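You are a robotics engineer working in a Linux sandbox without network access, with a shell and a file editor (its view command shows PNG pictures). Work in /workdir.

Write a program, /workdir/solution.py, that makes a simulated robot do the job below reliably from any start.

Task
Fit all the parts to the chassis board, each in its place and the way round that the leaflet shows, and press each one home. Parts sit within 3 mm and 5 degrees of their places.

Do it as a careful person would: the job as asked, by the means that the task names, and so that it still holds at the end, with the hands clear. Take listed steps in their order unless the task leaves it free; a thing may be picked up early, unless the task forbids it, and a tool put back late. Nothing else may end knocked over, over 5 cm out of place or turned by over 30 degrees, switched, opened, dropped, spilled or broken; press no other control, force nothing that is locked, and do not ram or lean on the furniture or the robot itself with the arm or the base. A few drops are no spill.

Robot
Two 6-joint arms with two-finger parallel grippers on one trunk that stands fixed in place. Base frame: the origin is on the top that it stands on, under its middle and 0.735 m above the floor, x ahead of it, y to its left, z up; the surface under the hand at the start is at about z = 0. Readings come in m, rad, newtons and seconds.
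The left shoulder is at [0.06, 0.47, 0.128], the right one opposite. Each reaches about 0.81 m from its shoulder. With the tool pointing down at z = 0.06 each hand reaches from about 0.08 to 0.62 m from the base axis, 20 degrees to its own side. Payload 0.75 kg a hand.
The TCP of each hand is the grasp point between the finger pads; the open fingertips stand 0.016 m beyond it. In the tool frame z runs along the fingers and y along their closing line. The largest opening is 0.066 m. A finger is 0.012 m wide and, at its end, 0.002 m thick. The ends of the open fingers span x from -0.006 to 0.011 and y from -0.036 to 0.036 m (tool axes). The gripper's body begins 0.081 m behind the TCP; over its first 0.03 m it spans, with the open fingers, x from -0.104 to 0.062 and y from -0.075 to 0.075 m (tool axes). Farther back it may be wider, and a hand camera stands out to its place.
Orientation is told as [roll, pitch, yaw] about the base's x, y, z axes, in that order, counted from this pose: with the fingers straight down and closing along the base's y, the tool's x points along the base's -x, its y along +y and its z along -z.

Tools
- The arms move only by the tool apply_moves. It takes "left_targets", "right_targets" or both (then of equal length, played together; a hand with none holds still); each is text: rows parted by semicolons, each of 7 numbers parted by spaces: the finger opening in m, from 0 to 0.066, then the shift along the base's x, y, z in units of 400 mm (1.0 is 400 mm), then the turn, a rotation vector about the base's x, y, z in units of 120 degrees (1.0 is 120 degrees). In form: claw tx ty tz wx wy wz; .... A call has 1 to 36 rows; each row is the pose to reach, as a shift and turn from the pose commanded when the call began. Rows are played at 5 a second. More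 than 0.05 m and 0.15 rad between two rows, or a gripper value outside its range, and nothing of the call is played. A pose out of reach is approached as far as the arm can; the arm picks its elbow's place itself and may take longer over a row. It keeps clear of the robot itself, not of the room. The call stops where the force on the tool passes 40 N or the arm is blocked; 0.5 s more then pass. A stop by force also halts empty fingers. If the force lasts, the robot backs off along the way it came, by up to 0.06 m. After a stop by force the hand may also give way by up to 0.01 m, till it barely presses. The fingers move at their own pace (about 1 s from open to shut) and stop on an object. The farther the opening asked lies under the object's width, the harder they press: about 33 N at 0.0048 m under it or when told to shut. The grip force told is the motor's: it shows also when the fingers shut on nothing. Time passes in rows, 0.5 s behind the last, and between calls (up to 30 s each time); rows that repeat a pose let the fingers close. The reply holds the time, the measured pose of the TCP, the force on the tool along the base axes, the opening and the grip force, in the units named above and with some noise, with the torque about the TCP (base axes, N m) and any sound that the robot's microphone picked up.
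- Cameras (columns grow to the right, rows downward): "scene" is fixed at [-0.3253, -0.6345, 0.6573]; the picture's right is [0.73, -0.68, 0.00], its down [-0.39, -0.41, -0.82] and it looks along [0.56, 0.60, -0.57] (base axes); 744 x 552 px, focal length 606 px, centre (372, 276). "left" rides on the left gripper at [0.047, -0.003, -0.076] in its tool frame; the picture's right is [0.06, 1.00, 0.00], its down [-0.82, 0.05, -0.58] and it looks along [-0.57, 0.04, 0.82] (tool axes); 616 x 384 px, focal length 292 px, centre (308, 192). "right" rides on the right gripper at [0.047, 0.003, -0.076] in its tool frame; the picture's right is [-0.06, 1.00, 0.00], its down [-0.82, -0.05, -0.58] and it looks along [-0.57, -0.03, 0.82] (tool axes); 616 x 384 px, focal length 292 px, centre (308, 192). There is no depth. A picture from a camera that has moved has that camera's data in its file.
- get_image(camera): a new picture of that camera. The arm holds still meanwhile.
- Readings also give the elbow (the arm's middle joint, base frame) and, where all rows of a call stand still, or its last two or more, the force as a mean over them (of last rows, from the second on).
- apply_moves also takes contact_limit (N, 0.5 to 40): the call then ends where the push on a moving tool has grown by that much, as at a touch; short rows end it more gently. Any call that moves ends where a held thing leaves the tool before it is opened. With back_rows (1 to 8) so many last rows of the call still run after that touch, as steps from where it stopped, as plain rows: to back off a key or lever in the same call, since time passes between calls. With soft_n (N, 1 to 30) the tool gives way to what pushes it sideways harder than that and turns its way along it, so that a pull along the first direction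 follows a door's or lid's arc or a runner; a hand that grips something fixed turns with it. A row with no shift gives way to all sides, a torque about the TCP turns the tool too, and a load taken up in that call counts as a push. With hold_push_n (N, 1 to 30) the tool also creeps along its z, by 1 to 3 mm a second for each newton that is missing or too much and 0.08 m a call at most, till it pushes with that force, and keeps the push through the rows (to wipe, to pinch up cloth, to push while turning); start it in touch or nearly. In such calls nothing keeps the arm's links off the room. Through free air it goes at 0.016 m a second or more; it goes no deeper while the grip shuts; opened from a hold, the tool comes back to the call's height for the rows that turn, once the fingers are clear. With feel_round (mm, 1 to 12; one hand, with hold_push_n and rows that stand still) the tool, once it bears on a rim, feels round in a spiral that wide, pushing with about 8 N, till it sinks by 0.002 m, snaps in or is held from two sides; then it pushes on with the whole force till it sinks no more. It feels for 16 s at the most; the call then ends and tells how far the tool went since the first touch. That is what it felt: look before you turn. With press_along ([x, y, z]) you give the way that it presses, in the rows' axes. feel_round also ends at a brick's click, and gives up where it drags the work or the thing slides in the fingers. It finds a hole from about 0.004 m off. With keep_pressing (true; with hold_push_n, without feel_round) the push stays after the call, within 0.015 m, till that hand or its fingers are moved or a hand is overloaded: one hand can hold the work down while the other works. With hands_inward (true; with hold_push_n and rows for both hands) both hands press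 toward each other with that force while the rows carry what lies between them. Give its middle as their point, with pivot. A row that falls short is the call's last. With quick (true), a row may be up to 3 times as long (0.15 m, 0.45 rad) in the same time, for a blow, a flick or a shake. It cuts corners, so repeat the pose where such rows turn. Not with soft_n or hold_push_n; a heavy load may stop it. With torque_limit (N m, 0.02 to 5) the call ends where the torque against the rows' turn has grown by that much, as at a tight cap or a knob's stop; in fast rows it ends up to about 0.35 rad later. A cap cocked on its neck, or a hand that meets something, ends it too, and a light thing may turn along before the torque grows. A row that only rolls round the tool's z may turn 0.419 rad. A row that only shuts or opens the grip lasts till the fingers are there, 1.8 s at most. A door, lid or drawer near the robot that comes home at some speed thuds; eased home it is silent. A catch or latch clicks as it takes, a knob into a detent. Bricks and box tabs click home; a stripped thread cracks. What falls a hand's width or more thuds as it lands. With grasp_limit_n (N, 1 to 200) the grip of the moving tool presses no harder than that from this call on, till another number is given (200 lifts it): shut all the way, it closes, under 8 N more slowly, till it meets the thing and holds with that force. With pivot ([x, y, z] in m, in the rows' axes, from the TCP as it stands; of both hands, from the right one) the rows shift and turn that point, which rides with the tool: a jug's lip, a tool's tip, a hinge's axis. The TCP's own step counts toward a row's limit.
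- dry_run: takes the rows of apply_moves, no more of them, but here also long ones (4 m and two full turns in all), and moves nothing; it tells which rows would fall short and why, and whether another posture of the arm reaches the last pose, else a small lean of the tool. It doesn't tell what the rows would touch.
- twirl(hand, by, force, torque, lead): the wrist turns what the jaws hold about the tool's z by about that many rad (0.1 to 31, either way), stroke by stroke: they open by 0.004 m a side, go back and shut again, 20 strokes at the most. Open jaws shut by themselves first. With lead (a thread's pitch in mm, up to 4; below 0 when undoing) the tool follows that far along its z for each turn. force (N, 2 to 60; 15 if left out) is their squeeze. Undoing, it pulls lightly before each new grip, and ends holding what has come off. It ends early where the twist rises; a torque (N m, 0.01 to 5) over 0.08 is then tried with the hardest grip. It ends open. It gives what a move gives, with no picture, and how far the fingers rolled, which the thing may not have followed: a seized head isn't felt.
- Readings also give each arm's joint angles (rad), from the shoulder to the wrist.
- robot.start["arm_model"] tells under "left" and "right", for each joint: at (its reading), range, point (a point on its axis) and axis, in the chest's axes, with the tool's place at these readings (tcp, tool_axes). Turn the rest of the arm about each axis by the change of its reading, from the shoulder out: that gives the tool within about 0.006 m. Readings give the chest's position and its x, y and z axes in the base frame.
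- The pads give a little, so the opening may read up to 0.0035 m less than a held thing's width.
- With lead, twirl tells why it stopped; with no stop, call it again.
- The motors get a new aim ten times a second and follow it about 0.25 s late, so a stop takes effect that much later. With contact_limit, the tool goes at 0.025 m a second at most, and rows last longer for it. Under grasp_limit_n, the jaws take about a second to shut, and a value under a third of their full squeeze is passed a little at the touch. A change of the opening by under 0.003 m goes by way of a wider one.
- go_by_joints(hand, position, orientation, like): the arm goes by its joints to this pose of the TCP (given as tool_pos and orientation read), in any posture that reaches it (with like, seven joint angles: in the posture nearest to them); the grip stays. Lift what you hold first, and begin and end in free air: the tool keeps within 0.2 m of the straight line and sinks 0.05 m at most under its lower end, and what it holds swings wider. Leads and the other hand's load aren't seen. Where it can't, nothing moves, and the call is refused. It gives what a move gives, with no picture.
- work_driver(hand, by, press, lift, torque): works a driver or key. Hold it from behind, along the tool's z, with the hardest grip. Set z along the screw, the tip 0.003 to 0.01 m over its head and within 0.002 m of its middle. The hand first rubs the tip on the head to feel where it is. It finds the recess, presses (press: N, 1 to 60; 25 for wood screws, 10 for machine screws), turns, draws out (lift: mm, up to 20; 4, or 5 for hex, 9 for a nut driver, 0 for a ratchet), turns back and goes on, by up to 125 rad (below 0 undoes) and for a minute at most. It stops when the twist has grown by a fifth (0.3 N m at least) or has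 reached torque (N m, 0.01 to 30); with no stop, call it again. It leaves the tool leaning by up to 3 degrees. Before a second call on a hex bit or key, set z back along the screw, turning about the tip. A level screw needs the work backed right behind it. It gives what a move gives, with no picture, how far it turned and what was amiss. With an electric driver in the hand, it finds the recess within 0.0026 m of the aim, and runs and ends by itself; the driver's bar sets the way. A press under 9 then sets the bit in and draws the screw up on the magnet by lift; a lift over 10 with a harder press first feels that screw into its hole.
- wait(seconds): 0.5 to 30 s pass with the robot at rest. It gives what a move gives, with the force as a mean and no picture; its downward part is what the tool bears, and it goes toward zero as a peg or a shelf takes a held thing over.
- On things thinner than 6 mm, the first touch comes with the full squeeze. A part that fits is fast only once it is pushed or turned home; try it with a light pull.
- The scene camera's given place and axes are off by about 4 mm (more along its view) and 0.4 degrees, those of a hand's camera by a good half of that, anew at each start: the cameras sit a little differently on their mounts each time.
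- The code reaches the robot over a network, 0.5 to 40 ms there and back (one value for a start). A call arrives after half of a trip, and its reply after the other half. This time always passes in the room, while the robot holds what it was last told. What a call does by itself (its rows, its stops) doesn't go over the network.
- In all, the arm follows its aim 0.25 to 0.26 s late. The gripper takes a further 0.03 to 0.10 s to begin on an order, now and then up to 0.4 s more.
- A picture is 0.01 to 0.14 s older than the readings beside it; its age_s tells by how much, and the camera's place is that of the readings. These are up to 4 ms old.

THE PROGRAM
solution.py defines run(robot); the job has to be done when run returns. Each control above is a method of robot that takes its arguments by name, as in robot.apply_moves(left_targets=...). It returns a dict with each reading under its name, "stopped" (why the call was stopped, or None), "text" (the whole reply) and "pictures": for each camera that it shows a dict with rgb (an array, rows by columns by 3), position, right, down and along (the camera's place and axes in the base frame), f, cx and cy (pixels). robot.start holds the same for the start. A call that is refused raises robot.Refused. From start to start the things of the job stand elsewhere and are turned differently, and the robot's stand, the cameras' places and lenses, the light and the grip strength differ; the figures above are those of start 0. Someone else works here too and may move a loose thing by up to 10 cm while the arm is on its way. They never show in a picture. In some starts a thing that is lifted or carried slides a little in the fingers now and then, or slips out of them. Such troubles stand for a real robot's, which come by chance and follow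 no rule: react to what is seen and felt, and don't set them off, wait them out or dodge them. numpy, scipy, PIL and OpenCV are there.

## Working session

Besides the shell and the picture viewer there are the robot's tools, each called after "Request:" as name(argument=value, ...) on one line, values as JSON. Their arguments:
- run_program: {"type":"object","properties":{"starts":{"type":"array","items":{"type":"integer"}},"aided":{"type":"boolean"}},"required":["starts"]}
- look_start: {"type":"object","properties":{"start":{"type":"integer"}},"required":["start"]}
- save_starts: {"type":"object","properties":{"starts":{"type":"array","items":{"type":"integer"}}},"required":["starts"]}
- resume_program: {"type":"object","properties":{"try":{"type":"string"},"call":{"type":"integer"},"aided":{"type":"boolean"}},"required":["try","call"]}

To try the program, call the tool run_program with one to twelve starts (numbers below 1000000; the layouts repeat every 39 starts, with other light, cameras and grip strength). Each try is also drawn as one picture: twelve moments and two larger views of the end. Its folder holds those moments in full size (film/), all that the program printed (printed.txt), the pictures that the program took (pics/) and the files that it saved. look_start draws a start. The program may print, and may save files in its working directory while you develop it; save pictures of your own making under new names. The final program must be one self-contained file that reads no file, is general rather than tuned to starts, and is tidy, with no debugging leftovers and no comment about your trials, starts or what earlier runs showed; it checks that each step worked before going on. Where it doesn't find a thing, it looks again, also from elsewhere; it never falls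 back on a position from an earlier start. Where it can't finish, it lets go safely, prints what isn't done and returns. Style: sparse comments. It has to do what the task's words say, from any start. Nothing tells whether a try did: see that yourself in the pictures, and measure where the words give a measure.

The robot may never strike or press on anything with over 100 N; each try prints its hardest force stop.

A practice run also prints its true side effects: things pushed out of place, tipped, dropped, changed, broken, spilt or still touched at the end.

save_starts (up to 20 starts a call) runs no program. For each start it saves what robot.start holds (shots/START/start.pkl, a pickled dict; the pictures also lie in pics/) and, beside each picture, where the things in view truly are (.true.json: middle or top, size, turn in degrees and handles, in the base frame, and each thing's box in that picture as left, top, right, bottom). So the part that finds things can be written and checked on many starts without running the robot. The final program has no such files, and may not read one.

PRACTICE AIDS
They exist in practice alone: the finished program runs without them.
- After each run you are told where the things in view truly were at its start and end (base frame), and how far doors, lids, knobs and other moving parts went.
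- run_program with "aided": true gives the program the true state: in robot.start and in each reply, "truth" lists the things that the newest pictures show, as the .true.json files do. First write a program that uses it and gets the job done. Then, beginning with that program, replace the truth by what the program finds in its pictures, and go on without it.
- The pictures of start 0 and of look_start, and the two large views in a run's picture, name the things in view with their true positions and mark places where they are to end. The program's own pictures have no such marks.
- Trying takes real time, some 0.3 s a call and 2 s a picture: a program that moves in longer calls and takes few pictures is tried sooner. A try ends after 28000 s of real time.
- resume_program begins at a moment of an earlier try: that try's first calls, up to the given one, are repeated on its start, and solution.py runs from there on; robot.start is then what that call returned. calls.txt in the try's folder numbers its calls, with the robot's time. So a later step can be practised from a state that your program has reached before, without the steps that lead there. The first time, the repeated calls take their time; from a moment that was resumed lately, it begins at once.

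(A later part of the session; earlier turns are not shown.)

```bash
cd /workdir && cat src/15_colours.py src/20_solids.py src/25_parts.py src/35_search.py
```

```text
# ---------------------------------------------------------------- colours

# Mean tint (log brightness, red against blue, green), then the spread of brightness, saturation and hue.
TINTS = {
    'unknown': (4.2, 0.25, 0.0, 0.9, 0.4, 0.3),
    'wood': (4.45, 0.56, 0.08, 0.36, 0.06, 0.025),
    'mat': (4.65, 0.12, -0.02, 0.38, 0.045, 0.02),
    'ply': (3.7, 0.82, 0.17, 0.42, 0.22, 0.05),
    'foam': (5.0, 0.33, -0.24, 0.34, 0.05, 0.025),
    'pocket': (4.2, 0.3, -0.15, 0.36, 0.07, 0.06),
    'pcb': (4.9, 0.95, 0.22, 0.3, 0.15, 0.05),
    'silk': (5.1, 0.6, 0.15, 0.3, 0.2, 0.05),
    'hole': (4.2, 0.4, 0.05, 0.5, 0.2, 0.05),
    'rail': (4.0, 0.03, -0.02, 0.45, 0.11, 0.045),
    'paper': (4.9, 0.29, 0.03, 0.45, 0.12, 0.025),
    'robot': (3.4, 0.3, -0.03, 0.48, 0.11, 0.07),
    'black': (3.7, 0.24, -0.04, 0.38, 0.11, 0.07),
    'cream': (4.95, 0.3, 0.02, 0.38, 0.12, 0.045),
    'red': (4.1, 1.35, -0.87, 0.4, 0.4, 0.08),
    'green': (4.2, -0.25, 1.2, 0.38, 0.4, 0.2),
    'blue': (4.0, -0.62, -0.34, 0.35, 0.23, 0.13),
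    'azure': (4.4, -0.88, -0.07, 0.32, 0.2, 0.1),
    'yellow': (4.3, 1.65, 1.05, 0.38, 0.55, 0.14),
    'gold': (4.3, 1.25, 0.6, 0.48, 0.3, 0.08),
    'silver': (4.5, 0.21, -0.01, 0.5, 0.09, 0.03),
    'mirror': (4.6, 0.28, -0.01, 0.42, 0.13, 0.06),
    'brass': (4.5, 0.7, 0.17, 0.38, 0.15, 0.08),
    'copper': (3.9, 1.41, 0.04, 0.48, 0.27, 0.12),
    'brown': (4.0, 0.96, -0.11, 0.33, 0.19, 0.07),
    'teal': (4.5, -0.79, 0.97, 0.32, 0.3, 0.07),
    'pin': (4.6, 0.25, 0.0, 0.45, 0.15, 0.045),
    'legs': (4.0, 0.34, 0.01, 0.42, 0.17, 0.06),
}
MATERIALS = list(TINTS)
SHINY = [MATERIALS.index(m) for m in ('silver', 'mirror', 'pin', 'legs', 'brass')]
SHEEN = {'silk': 1, 'hole': -1}
TINT_TABLE = np.array(list(TINTS.values()), np.float32)


def tint(rgb):
    r, g, b = np.moveaxis(np.log(np.maximum(rgb, 0) + 6), -1, 0)
    return np.stack([(r + g + b) / 3, r - b, 2 * g - r - b], -1)


def likelihood(tints, material):
    mean, spread = TINT_TABLE[material, :3], TINT_TABLE[material, 3:]
    c, s = unit(mean[1:])
    d = (tints - mean) @ (np.float32([[1, 0, 0], [0, c, -s], [0, s, c]]) / spread)
    return (1 + dot(d, d) / 7) ** -5 / spread.prod()


# ---------------------------------------------------------------- solid models

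class Solid:
    """A convex body; its corners and the radius of its edges are given in mm."""

    def __init__(self, material, corners, radius=0.0):
        self.material, self.radius = MATERIALS.index(material), radius * MM
        self.corners = np.array(corners, float) * MM
        self.planes = np.unique(ConvexHull(self.corners).equations.round(7) + 0.0, axis=0)
        self.on_face = abs(self.planes[:, :3] @ self.corners.T + self.planes[:, 3:]) < 1e-6
        self.flat = np.ptp(self.corners, axis=0).min() < 0.35 * MM

    def distance(self, points):
        return (self.planes[:, :3] @ points.T + self.planes[:, 3:]).max(0)

    def hit(self, origins, rays):
        normals = self.planes[:, :3]
        slope = normals @ np.atleast_2d(rays).T + 1e-12
        t = -(normals @ np.atleast_2d(origins).T + self.planes[:, 3:]) / slope
        enter, leave = np.where(slope < 0, t, 0).max(0), np.where(slope > 0, t, np.inf).min(0)
        return np.where(enter < leave, enter, np.inf)

    def edge_samples(self, step):
        for i, j in np.argwhere(np.triu(self.on_face @ self.on_face.T.astype(int), 1) >= 2):
            a, b = self.corners[self.on_face[i] & self.on_face[j]][[0, -1]]
            n = int(norm(b - a) / step) + 1
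            for k in range(n):
                yield (a + (b - a) * (k + 0.5) / n, (b - a) / n, self.planes[i, :3], self.planes[j, :3],
                       self.radius)

    def face_samples(self, step):
        for plane, on_face in zip(self.planes, self.on_face):
            corners = self.corners[on_face]
            axes = facing(plane[:3], 0.0)[:, :2]
            flat = (corners - corners[0]) @ axes
            counts = (np.ptp(flat, axis=0) / step).astype(int) + 1
            cell = np.ptp(flat, axis=0) / counts
            points = corners[0] + (flat.min(0) + (np.argwhere(np.ones(counts)) + 0.5) * cell) @ axes.T
            for point in points[self.distance(points) < 1e-6]:
                yield point, plane[:3] * cell.prod(), self.material


def span(extent):
    return (-extent, extent) if np.isscalar(extent) else extent


def box(material, x, y, z, radius=0.0):
    return Solid(material, list(itertools.product(span(x), span(y), span(z))), radius)


def cylinder(material, axis, centre, r, extent, radius=0.0):
    sides = 8 if r < 1.5 else 16 if r < 6 else 32
    ring = [(centre[0] + r * np.cos(a), centre[1] + r * np.sin(a)) for a in np.arange(sides) * 2 * np.pi / sides]
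    return Solid(material, [np.insert(p, axis, end) for p in ring for end in span(extent)], radius)


class Model:
    def __init__(self, solids, step=1.5 * MM):
        self.solids, self.step = solids, step
        self.corners = np.concatenate([s.corners for s in solids])
        self.low, self.high = self.corners.min(0), self.corners.max(0)
        self.centre = (self.low + self.high) / 2
        self.radius = norm(self.corners - self.centre).max()
        self.flat = np.array([s.flat for s in solids])
        self.weight = np.array([3 if MATERIALS[s.material] == 'pin' else 1 for s in solids])
        self.sheen = np.array([SHEEN.get(MATERIALS[s.material], 0) for s in solids])

    def distance(self, points):
        return np.min([s.distance(points) for s in self.solids], 0)

    def in_sight(self, points, eye):
        free, limit = np.ones(len(points), bool), 1 - 0.3 * MM / norm(points - eye)
        for solid in self.solids:
            if not solid.flat:
                free &= solid.hit(eye, points - eye) > limit
        return free

    @cached_property
    def edges(self):
        rows = [(*row, k) for k, s in enumerate(self.solids) for row in s.edge_samples(self.step)]
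        point, along, n1, n2, radius, owner = map(np.array, zip(*rows))
        covered = [self.distance(point + (a - 0.5 * b) * 0.04 * MM) < 0 for a, b in ((n1, n2), (n2, n1))]
        n1, n2 = np.where(covered[0][:, None], n2, n1), np.where(covered[1][:, None], n1, n2)
        joint = covered[0] | covered[1]
        sharp = dot(n1, n2) < 0.6
        keep = ~(covered[0] & covered[1]) & ~(joint & np.array([s.flat for s in self.solids])[owner])
        return [a[keep] for a in (point, along, n1, n2, radius * sharp, sharp, joint, owner)]

    @cached_property
    def faces(self):
        point, area, material = map(np.array, zip(*[r for s in self.solids for r in s.face_samples(1.6 * self.step)]))
        keep = self.distance(point + unit(area) * 0.04 * MM) > 0
        return point[keep], area[keep], material[keep]

    @lru_cache(None)
    def cloud(self, spacing):
        """Points all over the surface, those on corners and edges by preference."""
        points = np.r_[self.corners, self.edges[0], self.faces[0]]
        keep, tree = np.ones(len(points), bool), cKDTree(points)
        for k, point in enumerate(points):
            if keep[k]:
                keep[[j for j in tree.query_ball_point(point, spacing) if j > k]] = False
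        return points[keep]

    def visible_edges(self, eye):
        """Points on the edges seen from eye, the piece of edge each stands for and its distinctness."""
        point, along, n1, n2, radius, sharp, joint, owner = self.edges
        front1, front2 = dot(n1, eye - point) > 0, dot(n2, eye - point) > 0
        outline = front1 != front2
        k = np.flatnonzero(outline | (front1 & (sharp | joint)))
        k = k[self.in_sight(point[k], eye)]
        both = n1[k] + n2[k]
        side = unit(np.cross(along[k], eye - point[k]))
        way = np.sign(dot(side, np.where(self.sheen[owner[k], None], both * (1, 1, 0), both)))[:, None]
        outward = np.where(outline[k, None], side * way, unit(both))
        return (point[k] + radius[k, None] * (outward - both), along[k] * way,
                np.where((outline | joint)[k] | self.flat[owner[k]], 1, 0.5) * self.weight[owner[k]], owner[k])

    def visible_faces(self, eye):
        point, area, material = self.faces
        shown = dot(area, unit(eye - point))
        k = np.flatnonzero(shown > 0)
        k = k[self.in_sight(point[k], eye)]
        return point[k], shown[k], material[k]


def clearance(points, things, cap=0.025, margins=0):
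    """For each cloud of points, its distance from the nearest of the things, up to cap, less the margins."""
    flat = points.reshape(-1, 3)
    gaps, columns = np.full(len(flat), cap), flat.T.copy()
    for model, T in things:
        middle, reach = at(T, model.centre), abs(T[:3, :3]) @ (model.high - model.centre) + cap
        near = np.flatnonzero(columns[2] < middle[2] + reach[2])
        for axis in (1, 0, 2):
            near = near[abs(columns[axis, near] - middle[axis]) < reach[axis]]
        if len(near):
            gaps[near] = np.minimum(gaps[near], model.distance(apply(inv(T), flat[near])))
    return (gaps.reshape(points.shape[:-1]) - margins).min(-1)


class Part(Model):
    """Its origin lies between its pins or over its plug, on the underside of its body."""

    def __init__(self, name, seat, solids, symmetric=False, middle=0):
        super().__init__(solids)
        self.name, self.seat, self.symmetric = name, shift(np.array(seat) * MM), symmetric
        self.body_centre, self.pinned = UP * self.high / 2 + (0, middle * MM, 0), seat[2] == 0


def pins(spacing):
    return [cylinder('pin', 2, (x, 0), 0.6, (-5.5, 0)) for x in (-spacing / 2, spacing / 2)]


def card(colour, seat, chip_x, chip_z, can_x):
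    resistors = [cylinder('brass', 0, (-1.5, 30.3), 1.5, (x - 3, x + 3)) for x in (-15, 0, 15)]
    return Part(colour + ' card', (seat, 74, 6), [
        box(colour, 25, (0, 2), (7, 45.7)), box('cream', 26, 4, (0, 7), 0.6), *resistors,
        box('black', (chip_x - 9, chip_x + 9), (-2.8, 0), (chip_z - 2.5, chip_z + 3.5), 0.4),
        box('silver', (can_x - 4, can_x + 4), (-4.2, 0), (11.7, 19.7), 0.8), box('cream', 22, 2.5, (-6, 0))])


def heat_sink(colour, seat):
    fins = [box(colour, (x - 0.7, x + 0.7), (-2.5, 8), (0, 40)) for x in np.linspace(-13.3, 13.3, 6)]
    return Part(colour + ' heat sink', (seat, 22, 0), [
        box(colour, 14, (-4, -2.5), (0, 40)), box('black', 7.5, (-8.6, -4), (6.5, 25), 0.6),
        cylinder('mirror', 1, (0, 22), 2.4, (-9.2, -8.6)), *fins, *pins(22)], middle=2)


def capacitor(colour, seat, r, height):
    return Part(colour + ' capacitor', (seat, -32, 0), [
        cylinder(colour, 2, (0, 0), r, (0, height), 1),
        cylinder('silver', 2, (0, 0), r - 1.6, (height, height + 0.1)),
        box('cream', 0.35 * r, (-r - 0.4, 1.5 - r), (1, height)), *pins(10)])


def chip(name, seat, half):
    return Part(name, seat, [
        box('black', half, 7, (4, 8)), cylinder('cream', 2, (5 - half, 0), 2.8, (8, 8.2)),
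        box('legs', half - 2.2, 7, (0, 4)), box('mirror', half - 2, 6.2, (-6, 0), 0.4)])


STEPS = [
    [card('green', -100, -12, 17, 16), card('red', -36, 10, 20, -14), card('blue', 28, -6, 23, 8),
     card('yellow', 92, 12, 18, -16)],
    [Part('flyback transformer', (-104, 22, 0), [
        box('black', 21, 16, (-0.4, 6), 1.2), cylinder('black', 2, (-4, 0), 15.2, (6, 46)),
        box('black', (13, 20.4), 6, (6, 46)), box('black', (-7, 20.4), 6, (46, 52)),
        box('black', (-12.8, 1.2), (-18.7, -12), (9, 38.5), 0.8), cylinder('red', 2, (-10.7, 0), 3, (46, 54.3)),
        *[cylinder('cream', 1, (-5.8, z), 3, (-21.7, -18.7)) for z in (17.2, 30.3)], *pins(30)]),
     heat_sink('silver', -50)],
    [Part('yellow transformer', (0, 22, 0), [
        box('black', 17, 14, (0, 4), 0.8), box('black', 17, 6, (4, 31.6), 0.4),
        box('yellow', 12, (6, 13), (8, 28), 2.5), box('yellow', 12, (-13, -6), (8, 28), 2.5), *pins(26)], True),
     heat_sink('gold', 50),
     Part('tuner', (104, 8, 6), [
         box('mirror', 8, 27, (0, 40), 0.6), box('cream', 4.5, 15, (40, 40.3)),
         cylinder('brass', 1, (0, 30), 4.5, (-35.5, -27)), box('cream', 4, 22, (-6, 0), 0.4)])],
    [capacitor('blue', -108, 12.25, 38), capacitor('brown', -62, 10, 28),
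     Part('delay line', (-14, -30, 0), [box('teal', 17, 4.5, (0, 28), 1.2), *pins(24)], True),
     chip('long chip', (48, -30, 6), 26)],
    [Part('mains choke', (-108, -74, 0), [
        box('black', 12, 9, (0, 3.2), 0.8), box('black', 12, 3, (3.2, 22.3), 0.6),
        cylinder('copper', 0, (0, 12.6), 8, (-7.6, -0.8)), cylinder('copper', 0, (0, 12.6), 8, (0.8, 7.6)),
        *pins(16)], True),
     Part('fuse carrier', (-62, -74, 6), [
         box('black', 13.5, 5.5, (0, 8), 0.8), box('red', 9, 3, (8, 16), 1.2), box('cream', 11, 3, (-6, 0), 0.4)], True),
     Part('relay', (-16, -74, 0), [
         box('azure', 10, 8, (0, 21), 1), box('cream', 6.5, 4.6, (21, 21.2)), *pins(13)], True),
     Part('thermistor', (26, -74, 0), [
         box('cream', 9, 7, (0, 18.5), 1.2), cylinder('black', 2, (0, 0), 3, (18.5, 18.7)), *pins(10)], True),
     chip('short chip', (84, -72, 6), 18)],
]
PARTS = [part for step in STEPS for part in step]


# ---------------------------------------------------------------- the pose of a part

SIGHT_LINES = sphere_points(240)
ATTITUDES = facing(sphere_points(100)[:, None], np.arange(16) * np.pi / 8).reshape(-1, 3, 3)
QUARTER_TURNS = Rotation.create_group('O').as_matrix()
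EDGE_NORMALS = np.float32([(np.cos(a), np.sin(a)) for a in np.arange(8) * np.pi / 8])
HALF_TURN = pose(turn(2, np.pi))


def spread_evenly(weights, count):
    """Indices drawn by weight, in an order in which every beginning is a fair sample too."""
    total = np.cumsum(weights)
    return np.searchsorted(total, (np.arange(0.5, count) * 0.618034 % 1) * total[-1])


@lru_cache(None)
def templates(part):
    rows = []
    for line in SIGHT_LINES:
        point, along, distinct, _ = part.visible_edges(part.centre + 0.16 * line)
        face, area, material = part.visible_faces(part.centre + 0.16 * line)
        length = norm(np.cross(along, line)) * distinct
        e, f = spread_evenly(length, 96), spread_evenly(area, 48)
        rows.append((np.r_[point[e], face[f]] - part.centre, unit(along[e]), length.sum(), area.sum(), material[f]))
    *shapes, material = map(np.array, zip(*rows))
    used, channel = np.unique(material, return_inverse=True)
    return *map(np.float32, shapes), used, channel.reshape(material.shape)


def colour_vote(tints, background, material):
    own = likelihood(tints, material) + 0.05 * likelihood(tints, 0) + 0.6 * background * (material in SHINY)
    return np.log(own / background + 1e-9).clip(-3, 3) / 3


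def merit(part, edges, faces):
    return edges / part.radius + 5 * faces / part.radius ** 2


class Crop:
    """Tables that tell, round one place in a view, how each edge or face point fits and where it is drawn."""
    SIZE, BLURS = 96, (7, 3.5, 1.7)

    def __init__(self, view, part, centre, radius):
        n, self.part, self.eye = self.SIZE, part, view.camera[:3, 3]
        self.axes = facing(unit(centre - self.eye), 0.0)
        self.focal = n / 2 * norm(centre - self.eye) / radius
        line = (np.arange(n) + 0.5 - n / 2) / self.focal
        rays = np.stack(np.meshgrid(line, line, 1), -1)[:, :, 0] @ self.axes.T @ view.camera[:3, :3]
        uv = pixels(rays)
        self.free = sample(view.nearest, uv / 2 - 0.25, cv2.INTER_NEAREST) / rays[..., 2].clip(0.1) + 8 * MM
        clear = self.free > norm(centre - self.eye) - radius
        colours = [colour_vote(sample(view.tints, uv), sample(view.background, uv), m) * clear
                   for m in templates(part)[4]]
        rgb = cv2.GaussianBlur(sample(view.rgb, uv), (0, 0), 0.7)
        gx, gy = np.gradient(rgb, axis=(1, 0)) / (norm(rgb) + 40)[..., None]
        across = np.array([norm(c * gx + s * gy) for c, s in EDGE_NORMALS])
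        near = cv2.GaussianBlur(cv2.dilate(np.max(colours, 0), np.ones((5, 5))), (0, 0), 1.5)
        edges = across ** 2 / (across ** 2 + 0.05 ** 2) * (across / (across.max(0) + 1e-9)) ** 6 * clear
        edges *= np.clip(0.8 + 0.6 * near, 0, 1)
        self.votes = np.float32([*(edges - 0.25), *colours]).ravel()
        self.pulls = []
        for blur in self.BLURS:
            soft = np.array([cv2.GaussianBlur(a, (0, 0), blur) for a in (*edges, *np.clip(colours, 0, 1))])
            pull = np.stack(np.gradient(np.log(soft + 0.01), axis=(2, 1)), -1) * blur ** 2
            normal = unit(pull)
            normal[:8] = EDGE_NORMALS[:, None, None]
            top = soft[8:].max((1, 2), keepdims=True) + 0.01
            weight = np.r_[soft[:8] / (soft[:8] + 0.6 / blur), top * (1 - soft[8:] / top) ** 2 * soft[8:] / (soft[8:] + 0.01)]
            table = np.concatenate([normal, dot(pull, normal)[..., None], weight[..., None]], -1)
            self.pulls.append(np.float32(table).reshape(-1, 4))

    def look_up(self, R, centre, count, level):
        points, along, length, area, _, channel = templates(self.part)
        k = ((self.eye - centre)[:, None] @ R @ SIGHT_LINES.T)[:, 0].argmax(1)
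        to_crop = np.float32(R.transpose(0, 2, 1) @ self.axes)
        arms = points[:, np.r_[:count, 96:96 + count // 2]][k] @ to_crop
        local = arms + np.float32((centre - self.eye) @ self.axes)[:, None]
        tangent = along[k, :count] @ to_crop
        bins = np.rint(np.arctan2(tangent[..., 0], -tangent[..., 1]) * (8 / np.pi)).astype(int) % 8
        scale = np.float32(self.focal) / local[..., 2]
        x, y = [(local[..., i] * scale + self.SIZE / 2).astype(int).clip(0, self.SIZE - 1) for i in (0, 1)]
        seen = local[..., 2] < self.free[y, x]
        index = (np.c_[bins, 8 + channel[k, :count // 2]] * self.SIZE + y) * self.SIZE + x
        votes = self.votes[index] * seen
        nx, ny, error, weight = np.moveaxis(self.pulls[level].take(index, 0), -1, 0)
        ax, ay, az = np.moveaxis(arms, -1, 0)
        J = np.stack([nx, ny, -(nx * ax + ny * ay) / local[..., 2], -az * ny, az * nx, ax * ny - ay * nx], 1)
        weighted, spin = J * (weight * seen)[:, None], np.kron(np.eye(2), self.axes)
        score = merit(self.part, votes[:, :count].mean(1) * length[k], votes[:, count:].mean(1) * area[k])
        return score, spin @ (weighted @ J.transpose(0, 2, 1)) @ spin.T, spin @ (weighted @ (error / scale)[..., None])


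def evidence(part, T, view):
    """How well the view bears the pose out, and the most that it could."""
    point, _, offset, strength, length, _ = view.find_edges(part, T, 1.5)
    M = inv(view.camera) @ T
    length = length * apply(M, point)[:, 2] / FOCAL
    face, area, material = part.visible_faces(inv(M)[:3, 3])
    local = apply(M, face)
    area = area * view.sees(local)
    tints, background = sample(view.tints, pixels(local)), sample(view.background, pixels(local))
    faces = sum(area[material == m] @ colour_vote(tints, background, m)[material == m] for m in np.unique(material))
    edges = length @ (strength * np.exp(-0.5 * (offset / 1.2) ** 2) - 0.25)
    return np.array([merit(part, edges, faces), merit(part, 0.75 * length.sum(), area.sum())])


def pose_gap(part, A, B):
    twins = (B, B @ HALF_TURN) if part.symmetric else (B,)
    turned = np.min([angle_between(A, twin) for twin in twins], 0)
    return norm(at(A, part.centre) - at(B, part.centre)) / part.radius + turned


def distinct_poses(part, poses, scores, count, gap):
    chosen, scores = [], np.array(scores, float)
    while len(chosen) < count and scores.max() > -np.inf:
        chosen.append(scores.argmax())
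        scores[pose_gap(part, poses, poses[chosen[-1]]) < gap] = -np.inf
    return chosen


def descend(part, crops, poses, levels, count):
    R, centre = poses[:, :3, :3], at(poses, part.centre)
    damping = np.diag([1, 1, 1] + [0.2 * part.radius ** 2] * 3) * 0.01 * count
    for level in levels:
        _, H, g = map(sum, zip(*[crop.look_up(R, centre, count, level) for crop in crops]))
        step = 1.4 * np.linalg.solve(H + damping, g)[..., 0]
        R, centre = rotation(step[:, 3:]) @ R, centre + step[:, :3]
    return pose(R, centre - R @ part.centre), sum(crop.look_up(R, centre, count, 0)[0] for crop in crops)


def rough_poses(part, views, centre, doubt, count=8):
    crops = [Crop(view, part, centre, part.radius + doubt) for view in views]
    attitudes = ATTITUDES[np.arange(len(ATTITUDES)) % 16 < (8 if part.symmetric else 16)]
    poses, scores = descend(part, crops, pose(attitudes, centre - attitudes @ part.centre), (0, 0, 1, 1), 24)
    poses, scores = descend(part, crops, poses[distinct_poses(part, poses, scores, 160, 0.2)], (1, 1, 2, 2), 48)
    best = poses[distinct_poses(part, poses, scores, 30, 0.25)]
    spins = np.r_[about(part.body_centre, pose(QUARTER_TURNS)), pose(turn(2, np.arange(0.4, 6, 0.4)))]
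    poses = np.r_[best, (best[:3, None] @ spins).reshape(-1, 4, 4)]
    poses, scores = descend(part, crops, poses, (1, 2, 2, 2), 96)
    chosen = distinct_poses(part, poses, scores, count, 0.3)
    return poses[chosen], scores[chosen] / len(views)


def assess(part, T, views, reaches):
    """Refines a pose; returns it with the evidence for it and the most that there could be."""
    T, _, shifts = fit_edges(part, T, views, reaches, spread(0.01, 0.3))
    return T, *np.mean([evidence(part, T, view.nudged(offset)) for view, offset in zip(views, shifts)], 0)


@lru_cache(None)
def lookalikes(part):
    """Turns that leave the bulk of the part in place."""
    spins = pose(turn(2, np.arange(6) * np.pi / 3))
    turns = about(part.body_centre, np.r_[pose(QUARTER_TURNS), spins, spins @ pose(turn(0, np.pi))])
    misfit = np.array([np.percentile(part.distance(apply(T, part.faces[0])), 80) for T in turns])
    return np.array([turns[k] for k in distinct_poses(part, turns, -misfit, 99, 0.6) if misfit[k] < 1.5 * MM])


def recognise(part, views, centre, doubt, hints=(), favour=lambda T: 0):
    """The part's likeliest pose, the share of the evidence that it has and its lead over other poses."""
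    fits, scores, tried = [], [], []
    starts, reaches = (*rough_poses(part, views, centre, doubt, 5)[0], *hints), (3, 2, 1.5, 1)
    for _ in range(3):
        for start in starts:
            fits.append(assess(part, start, views, reaches))
            scores.append(fits[-1][1] + favour(fits[-1][0]))
        best, *rivals = distinct_poses(part, np.array([fit[0] for fit in fits]), scores, 2, 0.5)
        T, found, most = fits[best]
        if any(pose_gap(part, T, old) < 0.05 for old in tried):
            break
        tried.append(T)
        starts, reaches = T @ lookalikes(part), (2, 1.5, 1)
    return T, found / (most + 0.1), scores[best] - max([scores[k] for k in rivals], default=0)
```

```bash
cd /workdir && cat src/60_bench.py src/65_survey.py src/80_job.py dev/x3.py dev/t13.py; cat dev/lib.py
```

```text
# ---------------------------------------------------------------- moving and looking

JOINT_STEP = np.array([0.065, 0.07, 0.08, 0.13, 0.12, 0.14])
UNSURVEYED = (Model([box('unknown', (0, 700), 700, (0, 85))]), pose())
UNSEEN_LEAFLET = (Model([Solid('unknown', [(x, y, z) for y in (-380, 380) for x, z in ((450, 0), (610, 280), (700, 0))])]),
                  pose())


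class Setback(Exception):
    """A step did not work out."""


class Bench:
    """The two arms and what is known about the things round them."""

    def __init__(self, robot):
        self.robot, self.rng = robot, np.random.default_rng(1)
        self.arms = [Arm(name, robot.start) for name in ('left', 'right')]
        self.chassis = self.mat = self.leaflet = None
        self.keep_out = [UNSURVEYED, UNSEEN_LEAFLET]
        self.loose, self.fitted, self.last_seen, self.sounds = {}, [], {}, []
        self.sureness, self.failed_grips = dict.fromkeys(PARTS, 0), {part: [] for part in PARTS}

    def other(self, arm):
        return self.arms[arm is self.arms[0]]

    def furniture(self):
        found = ((CHASSIS, self.chassis), (MAT, self.mat), (LEAFLET, self.leaflet), (TABLE, pose()))
        return [(model, T) for model, T in found[:4 if self.mat is not None else 1] if T is not None] + FIXTURES

    def scenery(self, but=None):
        parts = [*self.loose.items(), *[(part, self.chassis @ part.seat) for part in self.fitted]]
        return self.furniture() + [(part, T) for part, T in parts if part is not but]

    def obstacles(self, arm, but=None):
        other = self.other(arm)
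        return self.scenery(but) + self.keep_out + BOUNDS + other.body() + (other.load() if other.part is not but else [])

    def ground(self, points):
        """The height of the furniture under the points."""
        tops, depth = points.reshape(-1, 3) * (1, 1, 0) + UP, 1
        for model, T in self.furniture():
            for solid in model.solids:
                if solid.material != MATERIALS.index('pocket'):
                    depth = np.minimum(depth, solid.hit(apply(inv(T), tops), -T[2, :3]))
        return 1 - depth.reshape(points.shape[:-1])

    def take_in(self, reply):
        self.sounds.append(str(reply.get('heard')))
        for arm in self.arms:
            arm.read(reply)

    def check_loads(self):
        for arm in self.arms:
            if arm.part and arm.width < EMPTY:
                part, arm.part = arm.part, None
                if self.other(arm).part is not part:
                    self.last_seen[part] = at(arm.tool, PAD)
                    raise Setback('it slipped out of the fingers')

    def send(self, arm, commands, **options):
        """Plays joint commands; returns the reason of a stop, if any."""
        poses = list(arm.shoulder @ chain(np.array(commands))[2])
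        poses[:1] = straight(arm.command, poses[0], 0.045, 0.145)
        stop = None
        while poses and not stop:
            start, rows = arm.command, []
            while poses and len(rows) < 36 and angle_between(start, poses[0]) < 2:
                arm.command = poses.pop(0)
                spin = Rotation.from_matrix(arm.command[:3, :3] @ start[:3, :3].T).as_rotvec()
                rows.append((arm.opening, *(arm.command - start)[:3, 3] / 0.4, *spin / np.radians(120)))
            text = '; '.join(' '.join(f'{value:.6f}' for value in row) for row in rows)
            reply = self.robot.apply_moves(**{arm.name + '_targets': text}, **options)
            self.take_in(reply)
            stop = reply['stopped'] or next((key for key in reply if 'out of reach' in key), None)
        if stop:
            arm.command, arm.command_known = arm.reading, False
            self.take_in(self.robot.wait(seconds=1))
        self.check_loads()
        return stop

    def set_opening(self, arm, opening):
        arm.opening = min(opening, OPEN)
        self.send(arm, [arm.commanded_joints])

    def restate(self, arm):
        """Rows count from the commanded pose, so after a stop that is given outright once."""
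        q = arm.q - SOFTNESS * gravity_torque(arm.q)
        command = arm.shoulder @ chain(q)[2]
        try:
            reply = self.robot.go_by_joints(
                hand=arm.name, position=command[:3, 3].tolist(), like=arm.angles,
                orientation=Rotation.from_matrix(command[:3, :3] @ DOWN).as_euler('xyz').tolist())
        except self.robot.Refused:
            dbg('go_by_joints refused', sys.exc_info()[1])
            return
        self.take_in(reply)
        arm.command, arm.command_known = command, not reply['stopped']

    def trace(self, arm, tools, strain=0):
        """Leads the tool through the poses; returns the reason of a stop and the way that the joints last went."""
        postures, mark, heading, commands = arm.joints_for(np.array(tools)), arm.q, np.zeros(6), []
        for q in postures:
            heading = np.clip(heading + (q - mark) / 0.002, -1, 1)
            commands.append(arm.command_for(q, heading) + strain)
            mark = q
        return self.send(arm, commands), heading

    def glide(self, arm, goal, pace=0.006, learn=0.5):
        """Moves the tool straight to the goal; in free air it learns from where the joints stop."""
        stop, heading = self.trace(arm, straight(arm.tool, goal, pace, 0.05))
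        if not stop:
            miss = (arm.joints_for(goal) - arm.q).clip(-0.008, 0.008)
            arm.lead += learn * miss * np.array([heading < -0.99, heading > 0.99])
        return stop

    def relax(self, arm):
        self.send(arm, [arm.command_for(arm.q, np.zeros(6))])

    def settle(self, arm, goal, tolerance, point=PAD):
        for attempt in range(12):
            if self.glide(arm, goal):
                raise Setback('the arm was stopped')
            miss = at(arm.tool, point) - at(goal, point)
            if norm(miss * (1, 1, 0.6)) < tolerance * (1 + attempt / 8) and angle_between(arm.tool, goal) < 0.015:
                dbg('settled', attempt + 1, miss / MM)
                return True
        dbg('not settled', miss / MM)
        return False

    def follow(self, arm, postures):
        rows = [arm.commanded_joints]
        for a, b in zip(postures, postures[1:]):
            goal = arm.command_for(b, np.sign(b - a))
            for count in itertools.count(2):
                ramp = np.minimum(np.arange(count) + 1, np.arange(count, 0, -1)).clip(0, 3)
                leg = rows[-1] + np.r_[0, ramp.cumsum() / ramp.sum()][:, None] * (goal - rows[-1])
                tools = chain(leg)[2]
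                if ((abs(np.diff(leg, axis=0)) <= JOINT_STEP).all() and angle_between(tools[1:], tools[:-1]).max() < 0.14
                        and norm(np.diff(tools[:, :3, 3], axis=0)).max() < 0.04):
                    break
            rows += list(leg[1:])
        return self.send(arm, rows[1:] + rows[-1:])

    def travel(self, arm, goal):
        for _ in range(3):
            if not arm.command_known:
                self.restate(arm)
            postures = arm.route(goal, self.obstacles(arm))
            if postures is None:
                dbg('no route', arm.name, arm.q, goal)
                return False
            if not self.follow(arm, postures):
                return True
        return False

    def reach(self, arm, goal):
        if self.travel(arm, goal):
            return
        for each in (arm,) if self.other(arm).part else (self.other(arm), arm):
            if self.park(each) and self.travel(arm, goal):
                return
        raise Setback('there is no free way for the arm')

    def park(self, arm):
        goal = arm.joints_for(pose(DOWN, (0.29, 0.36 * arm.side, 0.2)))
        return abs(goal - arm.q)[:5].max() < 0.05 or self.travel(arm, np.r_[goal[:5], arm.q[5].clip(-2, 2)])

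    def make_room(self, arm, postures):
        other = self.other(arm)
        if arm.room(np.array(postures), other.body() + other.load()).min() < 0.02:
            self.park(other)

    def stand_off(self, arm, tool, direction):
        """The nearest pose in that direction from which the hand can travel."""
        tools = shift(np.arange(0.03, 0.11, 0.01)[:, None] * direction) @ tool
        postures = arm.joints_for(tools)
        room = arm.room(postures, self.obstacles(arm)).clip(-1, 0.022)
        return tools[np.argmax(room - np.cumsum((joint_room(postures) < 0) | (room < -0.003)))]

    def shoot(self, arm, squint=pose()):
        picture = self.robot.get_image(camera=arm.name)['pictures'][arm.name]
        arm.q = arm.joints_of_picture(picture)
        return Shot(np.asarray(picture['rgb']), arm, arm.q, arm.width, self.other(arm).body(), squint)

    def free_choices(self, arm, postures, costs, margin, count, things=None):
        """Indices of the cheapest postures that leave the margin to the things."""
        order = np.flatnonzero(joint_room(postures) > 0.04)
        order, found = order[np.argsort(costs[order])], []
        for k in range(0, len(order), 150):
            batch = order[k:k + 150]
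            found += list(batch[arm.room(postures[batch], things or self.obstacles(arm)) > margin])
            if len(found) >= count:
                break
        return np.array(found[:count], int)

    def aim(self, arm, target, distance, preference, size=0.02):
        """Brings the camera to a free place with a clear sight of the target, from a preferred direction."""
        lines = unit(self.rng.normal(size=(12000, 3)))
        lines = lines[lines[:, 2] > 0.3]
        far = self.rng.uniform(1, 1.7, len(lines))
        eyes = target + lines * (far * distance)[:, None]
        q = arm.joints_to_look(eyes, -lines, self.rng.uniform(0, 2 * np.pi, len(lines)))
        cost = 0.015 * abs((q - arm.q) / JOINT_STEP).max(1) + far - preference(lines)
        order = self.free_choices(arm, q, cost, 0.02, 200)
        spots = target + size * np.r_[EYE, -EYE[:2], [0 * UP]] * 0.6
        eyes = np.repeat(eyes[order], len(spots), 0)
        rays = np.tile(spots, (len(order), 1)) - eyes
        hidden = np.zeros(len(eyes), bool)
        for model, T in self.scenery() + self.other(arm).body():
            if not isinstance(model, Part) or norm(at(T, model.centre) - target) > 0.008:
                for solid in model.solids:
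                    hidden |= solid.hit(apply(inv(T), eyes), rays @ T[:3, :3]) < 1
        best = order[np.argsort(cost[order] + 1.5 * hidden.reshape(-1, len(spots)).mean(1))[:4]]
        return any(self.travel(arm, q[k]) for k in best)


class Shot:
    def __init__(self, rgb, arm, q, width, others, squint):
        self.rgb, self.arm, self.q, self.width, self.others, self.squint = rgb, arm, q, width, others, squint

    @property
    def camera(self):
        return self.arm.tool_at(self.q) @ self.arm.mount @ self.squint

    def view(self, things, slack=0.3 * MM):
        return View(self.rgb, self.camera, things + self.others + fingers(self.arm.tool_at(self.q), self.width), slack)


def find_bearings(bench):
    """Calibrates both arms on the board and finds chassis, mat and leaflet; returns the pictures."""
    shots, sightings = [], []
    for arm in bench.arms:
        bench.park(bench.other(arm))
        taken = []
        for attempt in range(26):
            centre = np.array((0.33, 0.04 * arm.side, BOARD_HEIGHT)) if bench.chassis is None else bench.chassis[:3, 3]
            n, sure = 1500, min(len(taken), 4) / 4
            lines = unit(UP + bench.rng.uniform(-1, 1, (n, 3)) * (1, 1, 0) * (0.3 + 0.5 * sure))
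            eyes = centre + bench.rng.uniform(-0.03, 0.03, (n, 3)) + lines * bench.rng.uniform(0.28 - 0.09 * sure, 0.3, (n, 1))
            q = arm.joints_to_look(eyes, -lines, bench.rng.uniform(0, 2 * np.pi, n))
            q = q[joint_room(q) > 0.05]
            q = q[arm.room(q, bench.obstacles(arm)) > 0.024]
            novelty = np.min([norm((q - old) * (3, 3, 3, 1, 1.5, 0.5)) for old in taken], 0) if taken else 0
            if not bench.travel(arm, q[np.argmax(novelty - 0.02 * abs((q - arm.q) / JOINT_STEP).max(1))]):
                continue
            shots.append(bench.shoot(arm))
            view = shots[-1].view([], 1e-6)
            found = find_chassis(view, bench.chassis if len(taken) > 2 else None)
            if found:
                taken.append(arm.q)
                sightings.append((arm, arm.q, inv(view.camera) @ found[0], found[1]))
                if bench.chassis is None:
                    bench.chassis = level(found[0], BOARD_HEIGHT)
                bench.chassis = calibrate(bench.arms, sightings, bench.chassis)
                if len(taken) == 11:
                    break
        if len(taken) < 6:
            raise Setback('the chassis board is not to be seen')
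    bench.mat = find_mat([shot.view(bench.furniture()) for shot in shots])
    bench.leaflet = find_leaflet(bench.mat, [shot.view(bench.furniture()) for shot in shots])
    bench.keep_out = [UNSURVEYED]
    return shots


def level(T, height):
    return pose(turn(2, np.arctan2(T[1, 0], T[0, 0])), (*T[:2, 3], height))


# ---------------------------------------------------------------- finding the parts

def close_ups(bench, target, size, shots, count):
    """Adds pictures of the target from new directions until there are count of them."""
    def preference(lines):
        had = [unit(shot.camera[:3, 3] - target) for shot in shots]
        return lines[:, 2] - sum(2 * np.exp(-(norm(lines - line) / 0.7) ** 2) for line in had)

    for arm in sorted(bench.arms, key=lambda arm: -arm.side * target[1]):
        while len(shots) < count and not arm.part:
            arm.opening = OPEN
            bench.park(bench.other(arm))
            if not bench.aim(arm, target, 0.115 + 0.6 * size, preference, size):
                break
            shots.append(bench.shoot(arm))
    return shots


# ---------------------------------------------------------------- the job

def carry_on(bench, arm, plan):
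    """Does the next thing for a part that is in the hand."""
    own_view = inspect(bench, arm)
    held = Grips([arm.grip], [arm.width + MM], [plan.grips.cost_like(arm.grip)])
    costs = plan.seating(arm, held)[:, 0]
    _, _, k = plan.onward(arm, held, np.zeros(1), min(40, costs.min() - 1))
    dbg('held cost', held.costs, 'seat', costs, 'pad', at(inv(arm.grip), PAD) / MM, 'up', arm.grip[:3, 2], 'pass', k)
    if k is not None:
        hand_over(bench, arm, plan.grips.poses[k], plan.grips.widths[k])
    elif costs.min() < np.inf:
        insert(bench, arm, plan.seats[costs.argmin()], own_view)
    else:
        put_down(bench, arm)


def fit(bench, part):
    for _ in range(7):
        try:
            holder = next((arm for arm in bench.arms if arm.part is part), None)
            if not holder:
                locate(bench, part)
            things = bench.scenery(part) + bench.keep_out + BOUNDS
            plan = Plan(bench.arms, part, bench.chassis, things, bench.failed_grips[part])
            if holder:
                carry_on(bench, holder, plan)
            else:
                cost, arm, k, spare = plan.pick(bench.loose[part], things)
                if arm is None:
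                    raise Setback('no hand can get at it')
                dbg('pick', arm.name, cost, 'pad', at(inv(plan.grips.poses[k]), PAD) / MM, 'spare', spare / MM)
                pick_up(bench, arm, part, plan.grips.poses[k], plan.grips.widths[k], spare)
            if part in bench.fitted:
                return
        except Setback as setback:
            print(f'{part.name}: {setback}')
            dbg('SETBACK', setback)
    for arm in bench.arms:
        if arm.part:
            put_down(bench, arm)

def true_centre(b,part):
    tr=truth()
    if part.name not in tr: raise Setback('no truth')
    return np.array(tr[part.name]['centre'])+b.off
def locate(b,part):
    c=true_centre(b,part); b.loose.pop(part,None)
    b.keep_out=[(Model([cylinder('unknown',2,(0,0),p.radius*750,p.radius*550)]),shift(true_centre(b,p))) for p in PARTS if p.name in truth() and p not in b.loose and p not in b.fitted]
    shots=close_ups(b,c,part.radius,[],3)
    if norm(true_centre(b,part)-c)>.008: dbg('truth moved'); return locate(b,part)
    b.keep_out=[k for k in b.keep_out if norm(k[1][:3,3]-c)>1e-6]
    V=[s.view(b.scenery(part)) for s in shots]; T,share,lead=recognise(part,V,c,.014); b.loose[part]=T; b.sureness[part]=lead
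    note('pic',tag='loc',part=part.name,T=T,cam=V[-1].camera); dbg('LOCATED',part.name,at(T,part.centre)/MM,'up',T[:3,2],'share',share,'lead',lead)
def run(robot):
    b=Bench(robot)
    shots=find_bearings(b); note('cal',e=[a.errors for a in b.arms],ch=b.chassis,mat=b.mat,leaflet=b.leaflet)
    tr=truth(); b.off=np.r_[at(b.chassis,CHASSIS.centre)[:2]-tr['chassis board']['centre'][:2],0]
    rng=np.random.default_rng(int(abs(robot.start['left_tool_pos'][0])*1e4)+SEED)
    todo=[p for p in PARTS if p.name in tr]; key=[rng.random()-2*(p.pinned and .016<tr[p.name]['foot_top_z'][0]<.019 and tr[p.name].get('tilt',0)<8)+.25*('card' in p.name) for p in todo]; todo=[todo[i] for i in sorted(np.argsort(key)[:COUNT])]
    for part in todo:
        dbg('=====',part.name); fit(b,part); print(part.name,part in b.fitted)
    for arm in b.arms: b.park(arm)
SEED,COUNT=0,6
WAYS=(('press','press','feel_round'),('feel_round','press','press'))
exec(open('/workdir/dev/lib.py').read())
from multiprocessing import Pool
ALL=pickle.load(open('/workdir/tmp/poses.pkl','rb'))
def odd_map(views,points):
    total,weight=0,1e-6
    for v in views:
        local=apply(inv(v.camera),points); w=v.sees(local)/dot(local,local)
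        total,weight=total+w*sample(v.oddness,pixels(local)),weight+w
    return total/(weight+3),weight
def job(s):
    F,mk,room=scene8(s); b=Bench.__new__(Bench); b.chassis,b.mat,b.leaflet=room[0][1],room[1][1],room[3][1]
    t=time.time(); V=[mk(f,FIXTURES) for f in F if f['tag'] in('survey',)]+[mk(f,FIXTURES) for f in F if f['tag']=='cal'][::3]
    P=FLOOR+(b.ground(FLOOR)+.005)[...,None]*UP; m,w=odd_map(V,P); print(s,len(V),time.time()-t)
    im=cv2.resize(np.uint8(np.dstack([m*255,m*255,np.maximum(m,(w<12)*.4)*255])),None,fx=2,fy=2,interpolation=0)
    for n,T in ALL[s].items():
        c=at(T,PART[n].centre); cv2.circle(im,(int((c[1]+.7)/CELL*2+1),int(c[0]/CELL*2+1)),2,(0,0,255),-1)
    return im[::-1,::-1]
if __name__=='__main__':
    T=Pool(2).map(job,STARTS[1:],1); cv2.imwrite('/workdir/tmp/m.png',np.vstack([np.hstack(T[i:i+2]) for i in range(0,8,2)]))
import os
os.environ['OPENBLAS_NUM_THREADS']='1'
import glob, pickle, sys, time
for _f in sorted(glob.glob('/workdir/src/*.py')): exec(compile(open(_f).read(),_f,'exec'))
sys.path.insert(0,'/workdir'); from mont import mont
np.set_printoptions(precision=3,suppress=True,linewidth=190); cv2.setNumThreads(1)
NAMES={'green module card':'green card','red module card':'red card','blue module card':'blue card','yellow module card':'yellow card','tuner can':'tuner','large blue capacitor':'blue capacitor','small brown capacitor':'brown capacitor','blue relay':'relay','white thermistor':'thermistor'}
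PART={p.name:p for p in PARTS}
STARTS=(0,35,21,15,20,29,5,8,14)
KK=np.array([[291.5,0,307.5],[0,291.5,191.5],[0,0,1]])
def crop(img,C,p,span,n=230,items=(),K=KK):
    z=np.array(p)-C[:3,3]; d=np.linalg.norm(z); z/=d; x=unit(np.cross(C[:3,1],z)); R=np.c_[x,np.cross(z,x),z]
    Kv=np.array([[n*d/span,0,n/2-.5],[0,n*d/span,n/2-.5],[0,0,1]])
    im=cv2.warpPerspective(img,K@C[:3,:3].T@R@np.linalg.inv(Kv),(n,n),flags=cv2.INTER_CUBIC|cv2.WARP_INVERSE_MAP)
    im=(255*(im/max(120,np.percentile(im,99.5))).clip(0,1)**.7).astype(np.uint8)
    return overlay(im,pose(R,C[:3,3]),items,Kv)
def overlay(im,C,items,K=KK,col=(0,255,0)):
    im=np.ascontiguousarray(im).astype(np.uint8)
    for m,T in items:
        M=inv(C)@T; P=apply(M,m.visible_edges(inv(M)[:3,3])[0])@K.T; P=P[P[:,2]>.01]
        for x,y in (P[:,:2]/P[:,2:]).round().astype(int):
            if 0<=x<im.shape[1] and 0<=y<im.shape[0]: im[y,x]=col
    return im
def shapefit(model,inst,reach=1.5,show=True,free=1.0):
    """inst: [(T,views)] -> suggested lo/hi of each solid"""
    n=len(model.solids); lo=np.array([s.corners.min(0) for s in model.solids]); hi=np.array([s.corners.max(0) for s in model.solids])
    data=[]
    for T,views in inst:
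        R=[]
        for k,v in enumerate(views):
            p,pull,off,st,ln,o=v.find_edges(model,T,reach); a=((p-lo[o])/(hi-lo)[o]).clip(0,1)
            J=np.zeros((len(p),n,6)); J[np.arange(len(p)),o]=np.c_[pull*(1-a),pull*a]
            N=np.zeros((len(p),6+3*len(views))); N[:,:3]=pull; N[:,3:6]=np.cross(p,pull); N[:,6+3*k:9+3*k]=-pull@T[:3,:3].T@v.camera[:3,:3]*(.0005,.0005,0)
            R.append(np.c_[J.reshape(len(p),6*n),N,off,st*ln])
        R=np.concatenate(R); data.append([R[:,:6*n],R[:,6*n:-2],R[:,-2],R[:,-1],R[:,-2]])
    for sc in (1,.6,.4,.4):
        A=np.eye(6*n)/(free*MM)**2; b=np.zeros(6*n); back=[]
        for J,N,e,w0,r in data:
            w=w0/(1+(r/sc/reach)**2)/4; Hn=np.linalg.inv(N.T*w@N+np.diag([1]*6+[2.]*(N.shape[1]-6))); B=J.T*w@N
            A+=J.T*w@J-B@Hn@B.T; b+=J.T*w@e-B@Hn@(N.T*w@e); back.append(Hn@(N.T*w))
        d=np.linalg.solve(A,b)
        for D,Bk in zip(data,back): r=D[2]-D[0]@d; D[4]=r-D[1]@(Bk@r)
    d=d.reshape(n,6); sg=(1/np.sqrt(np.diag(A))).reshape(n,6)/MM
    wt=1/(sg**2+.03**2); g=np.array([np.median(np.repeat(d[:,[k,k+3]].ravel(),(wt[:,[k,k+3]].ravel()/10+1).astype(int))) for k in range(3)]); d=d-np.r_[g,g]
    if show:
        for i,s in enumerate(model.solids):
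            print('  %-7s'%MATERIALS[s.material],'  '.join('%s[%s]'%('xyz'[k],','.join('%.1f%s'%((v[i,k]+d[i,k+j])/MM,'?' if sg[i,k+j]>.12 else '') for v,j in((lo,0),(hi,3)))) for k in range(3)))
    return d
def load8(s):
    P,F=pickle.load(open(f'/workdir/tmp/008_start{s}.pkl','rb')); U=shift([0,0,.001])
    for f in F: f['W']=U@f['W']
    return U@P,F
CHIP={0:(.495,.2275),35:(.204,.361),21:(.276,.319),15:(.401,.446),29:(.231,.299),5:(.285,.503),14:(.18,.344),8:(.3675,.531),20:(.362,.445)}
def scene8(s):
    P,F=load8(s); M=pickle.load(open('/workdir/tmp/room.pkl','rb'))[s]; room=[(CHASSIS,P),(MAT,M)]
    mk=lambda f,extra=(): View(f['img'],f['W'],fingers(f['W']@inv(f['X']),f['w'])+room+list(extra))
    L=refine(LEAFLET,M@shift([0,.163,0]),[mk(f) for f in F if f['tag'] in('cal','survey')][::2],(8,6,4,3,2,1.5),(.01,.01,1e-6,1e-6,1e-6,.02)); room+=[(TABLE,pose()),(LEAFLET,L)]
    return F,mk,room
def load_ins(f,slack=.0007,own=.0002):
    d=pickle.load(open(f,'rb')); V=[]
    for x in d['views']:
        v=View.__new__(View); v.__dict__=x; v.rgb=np.float32(v.rgb); v.slack=slack; V.append(v)
    V[-1].slack=own
    return PART[d['part']],d['T'],V,d
```

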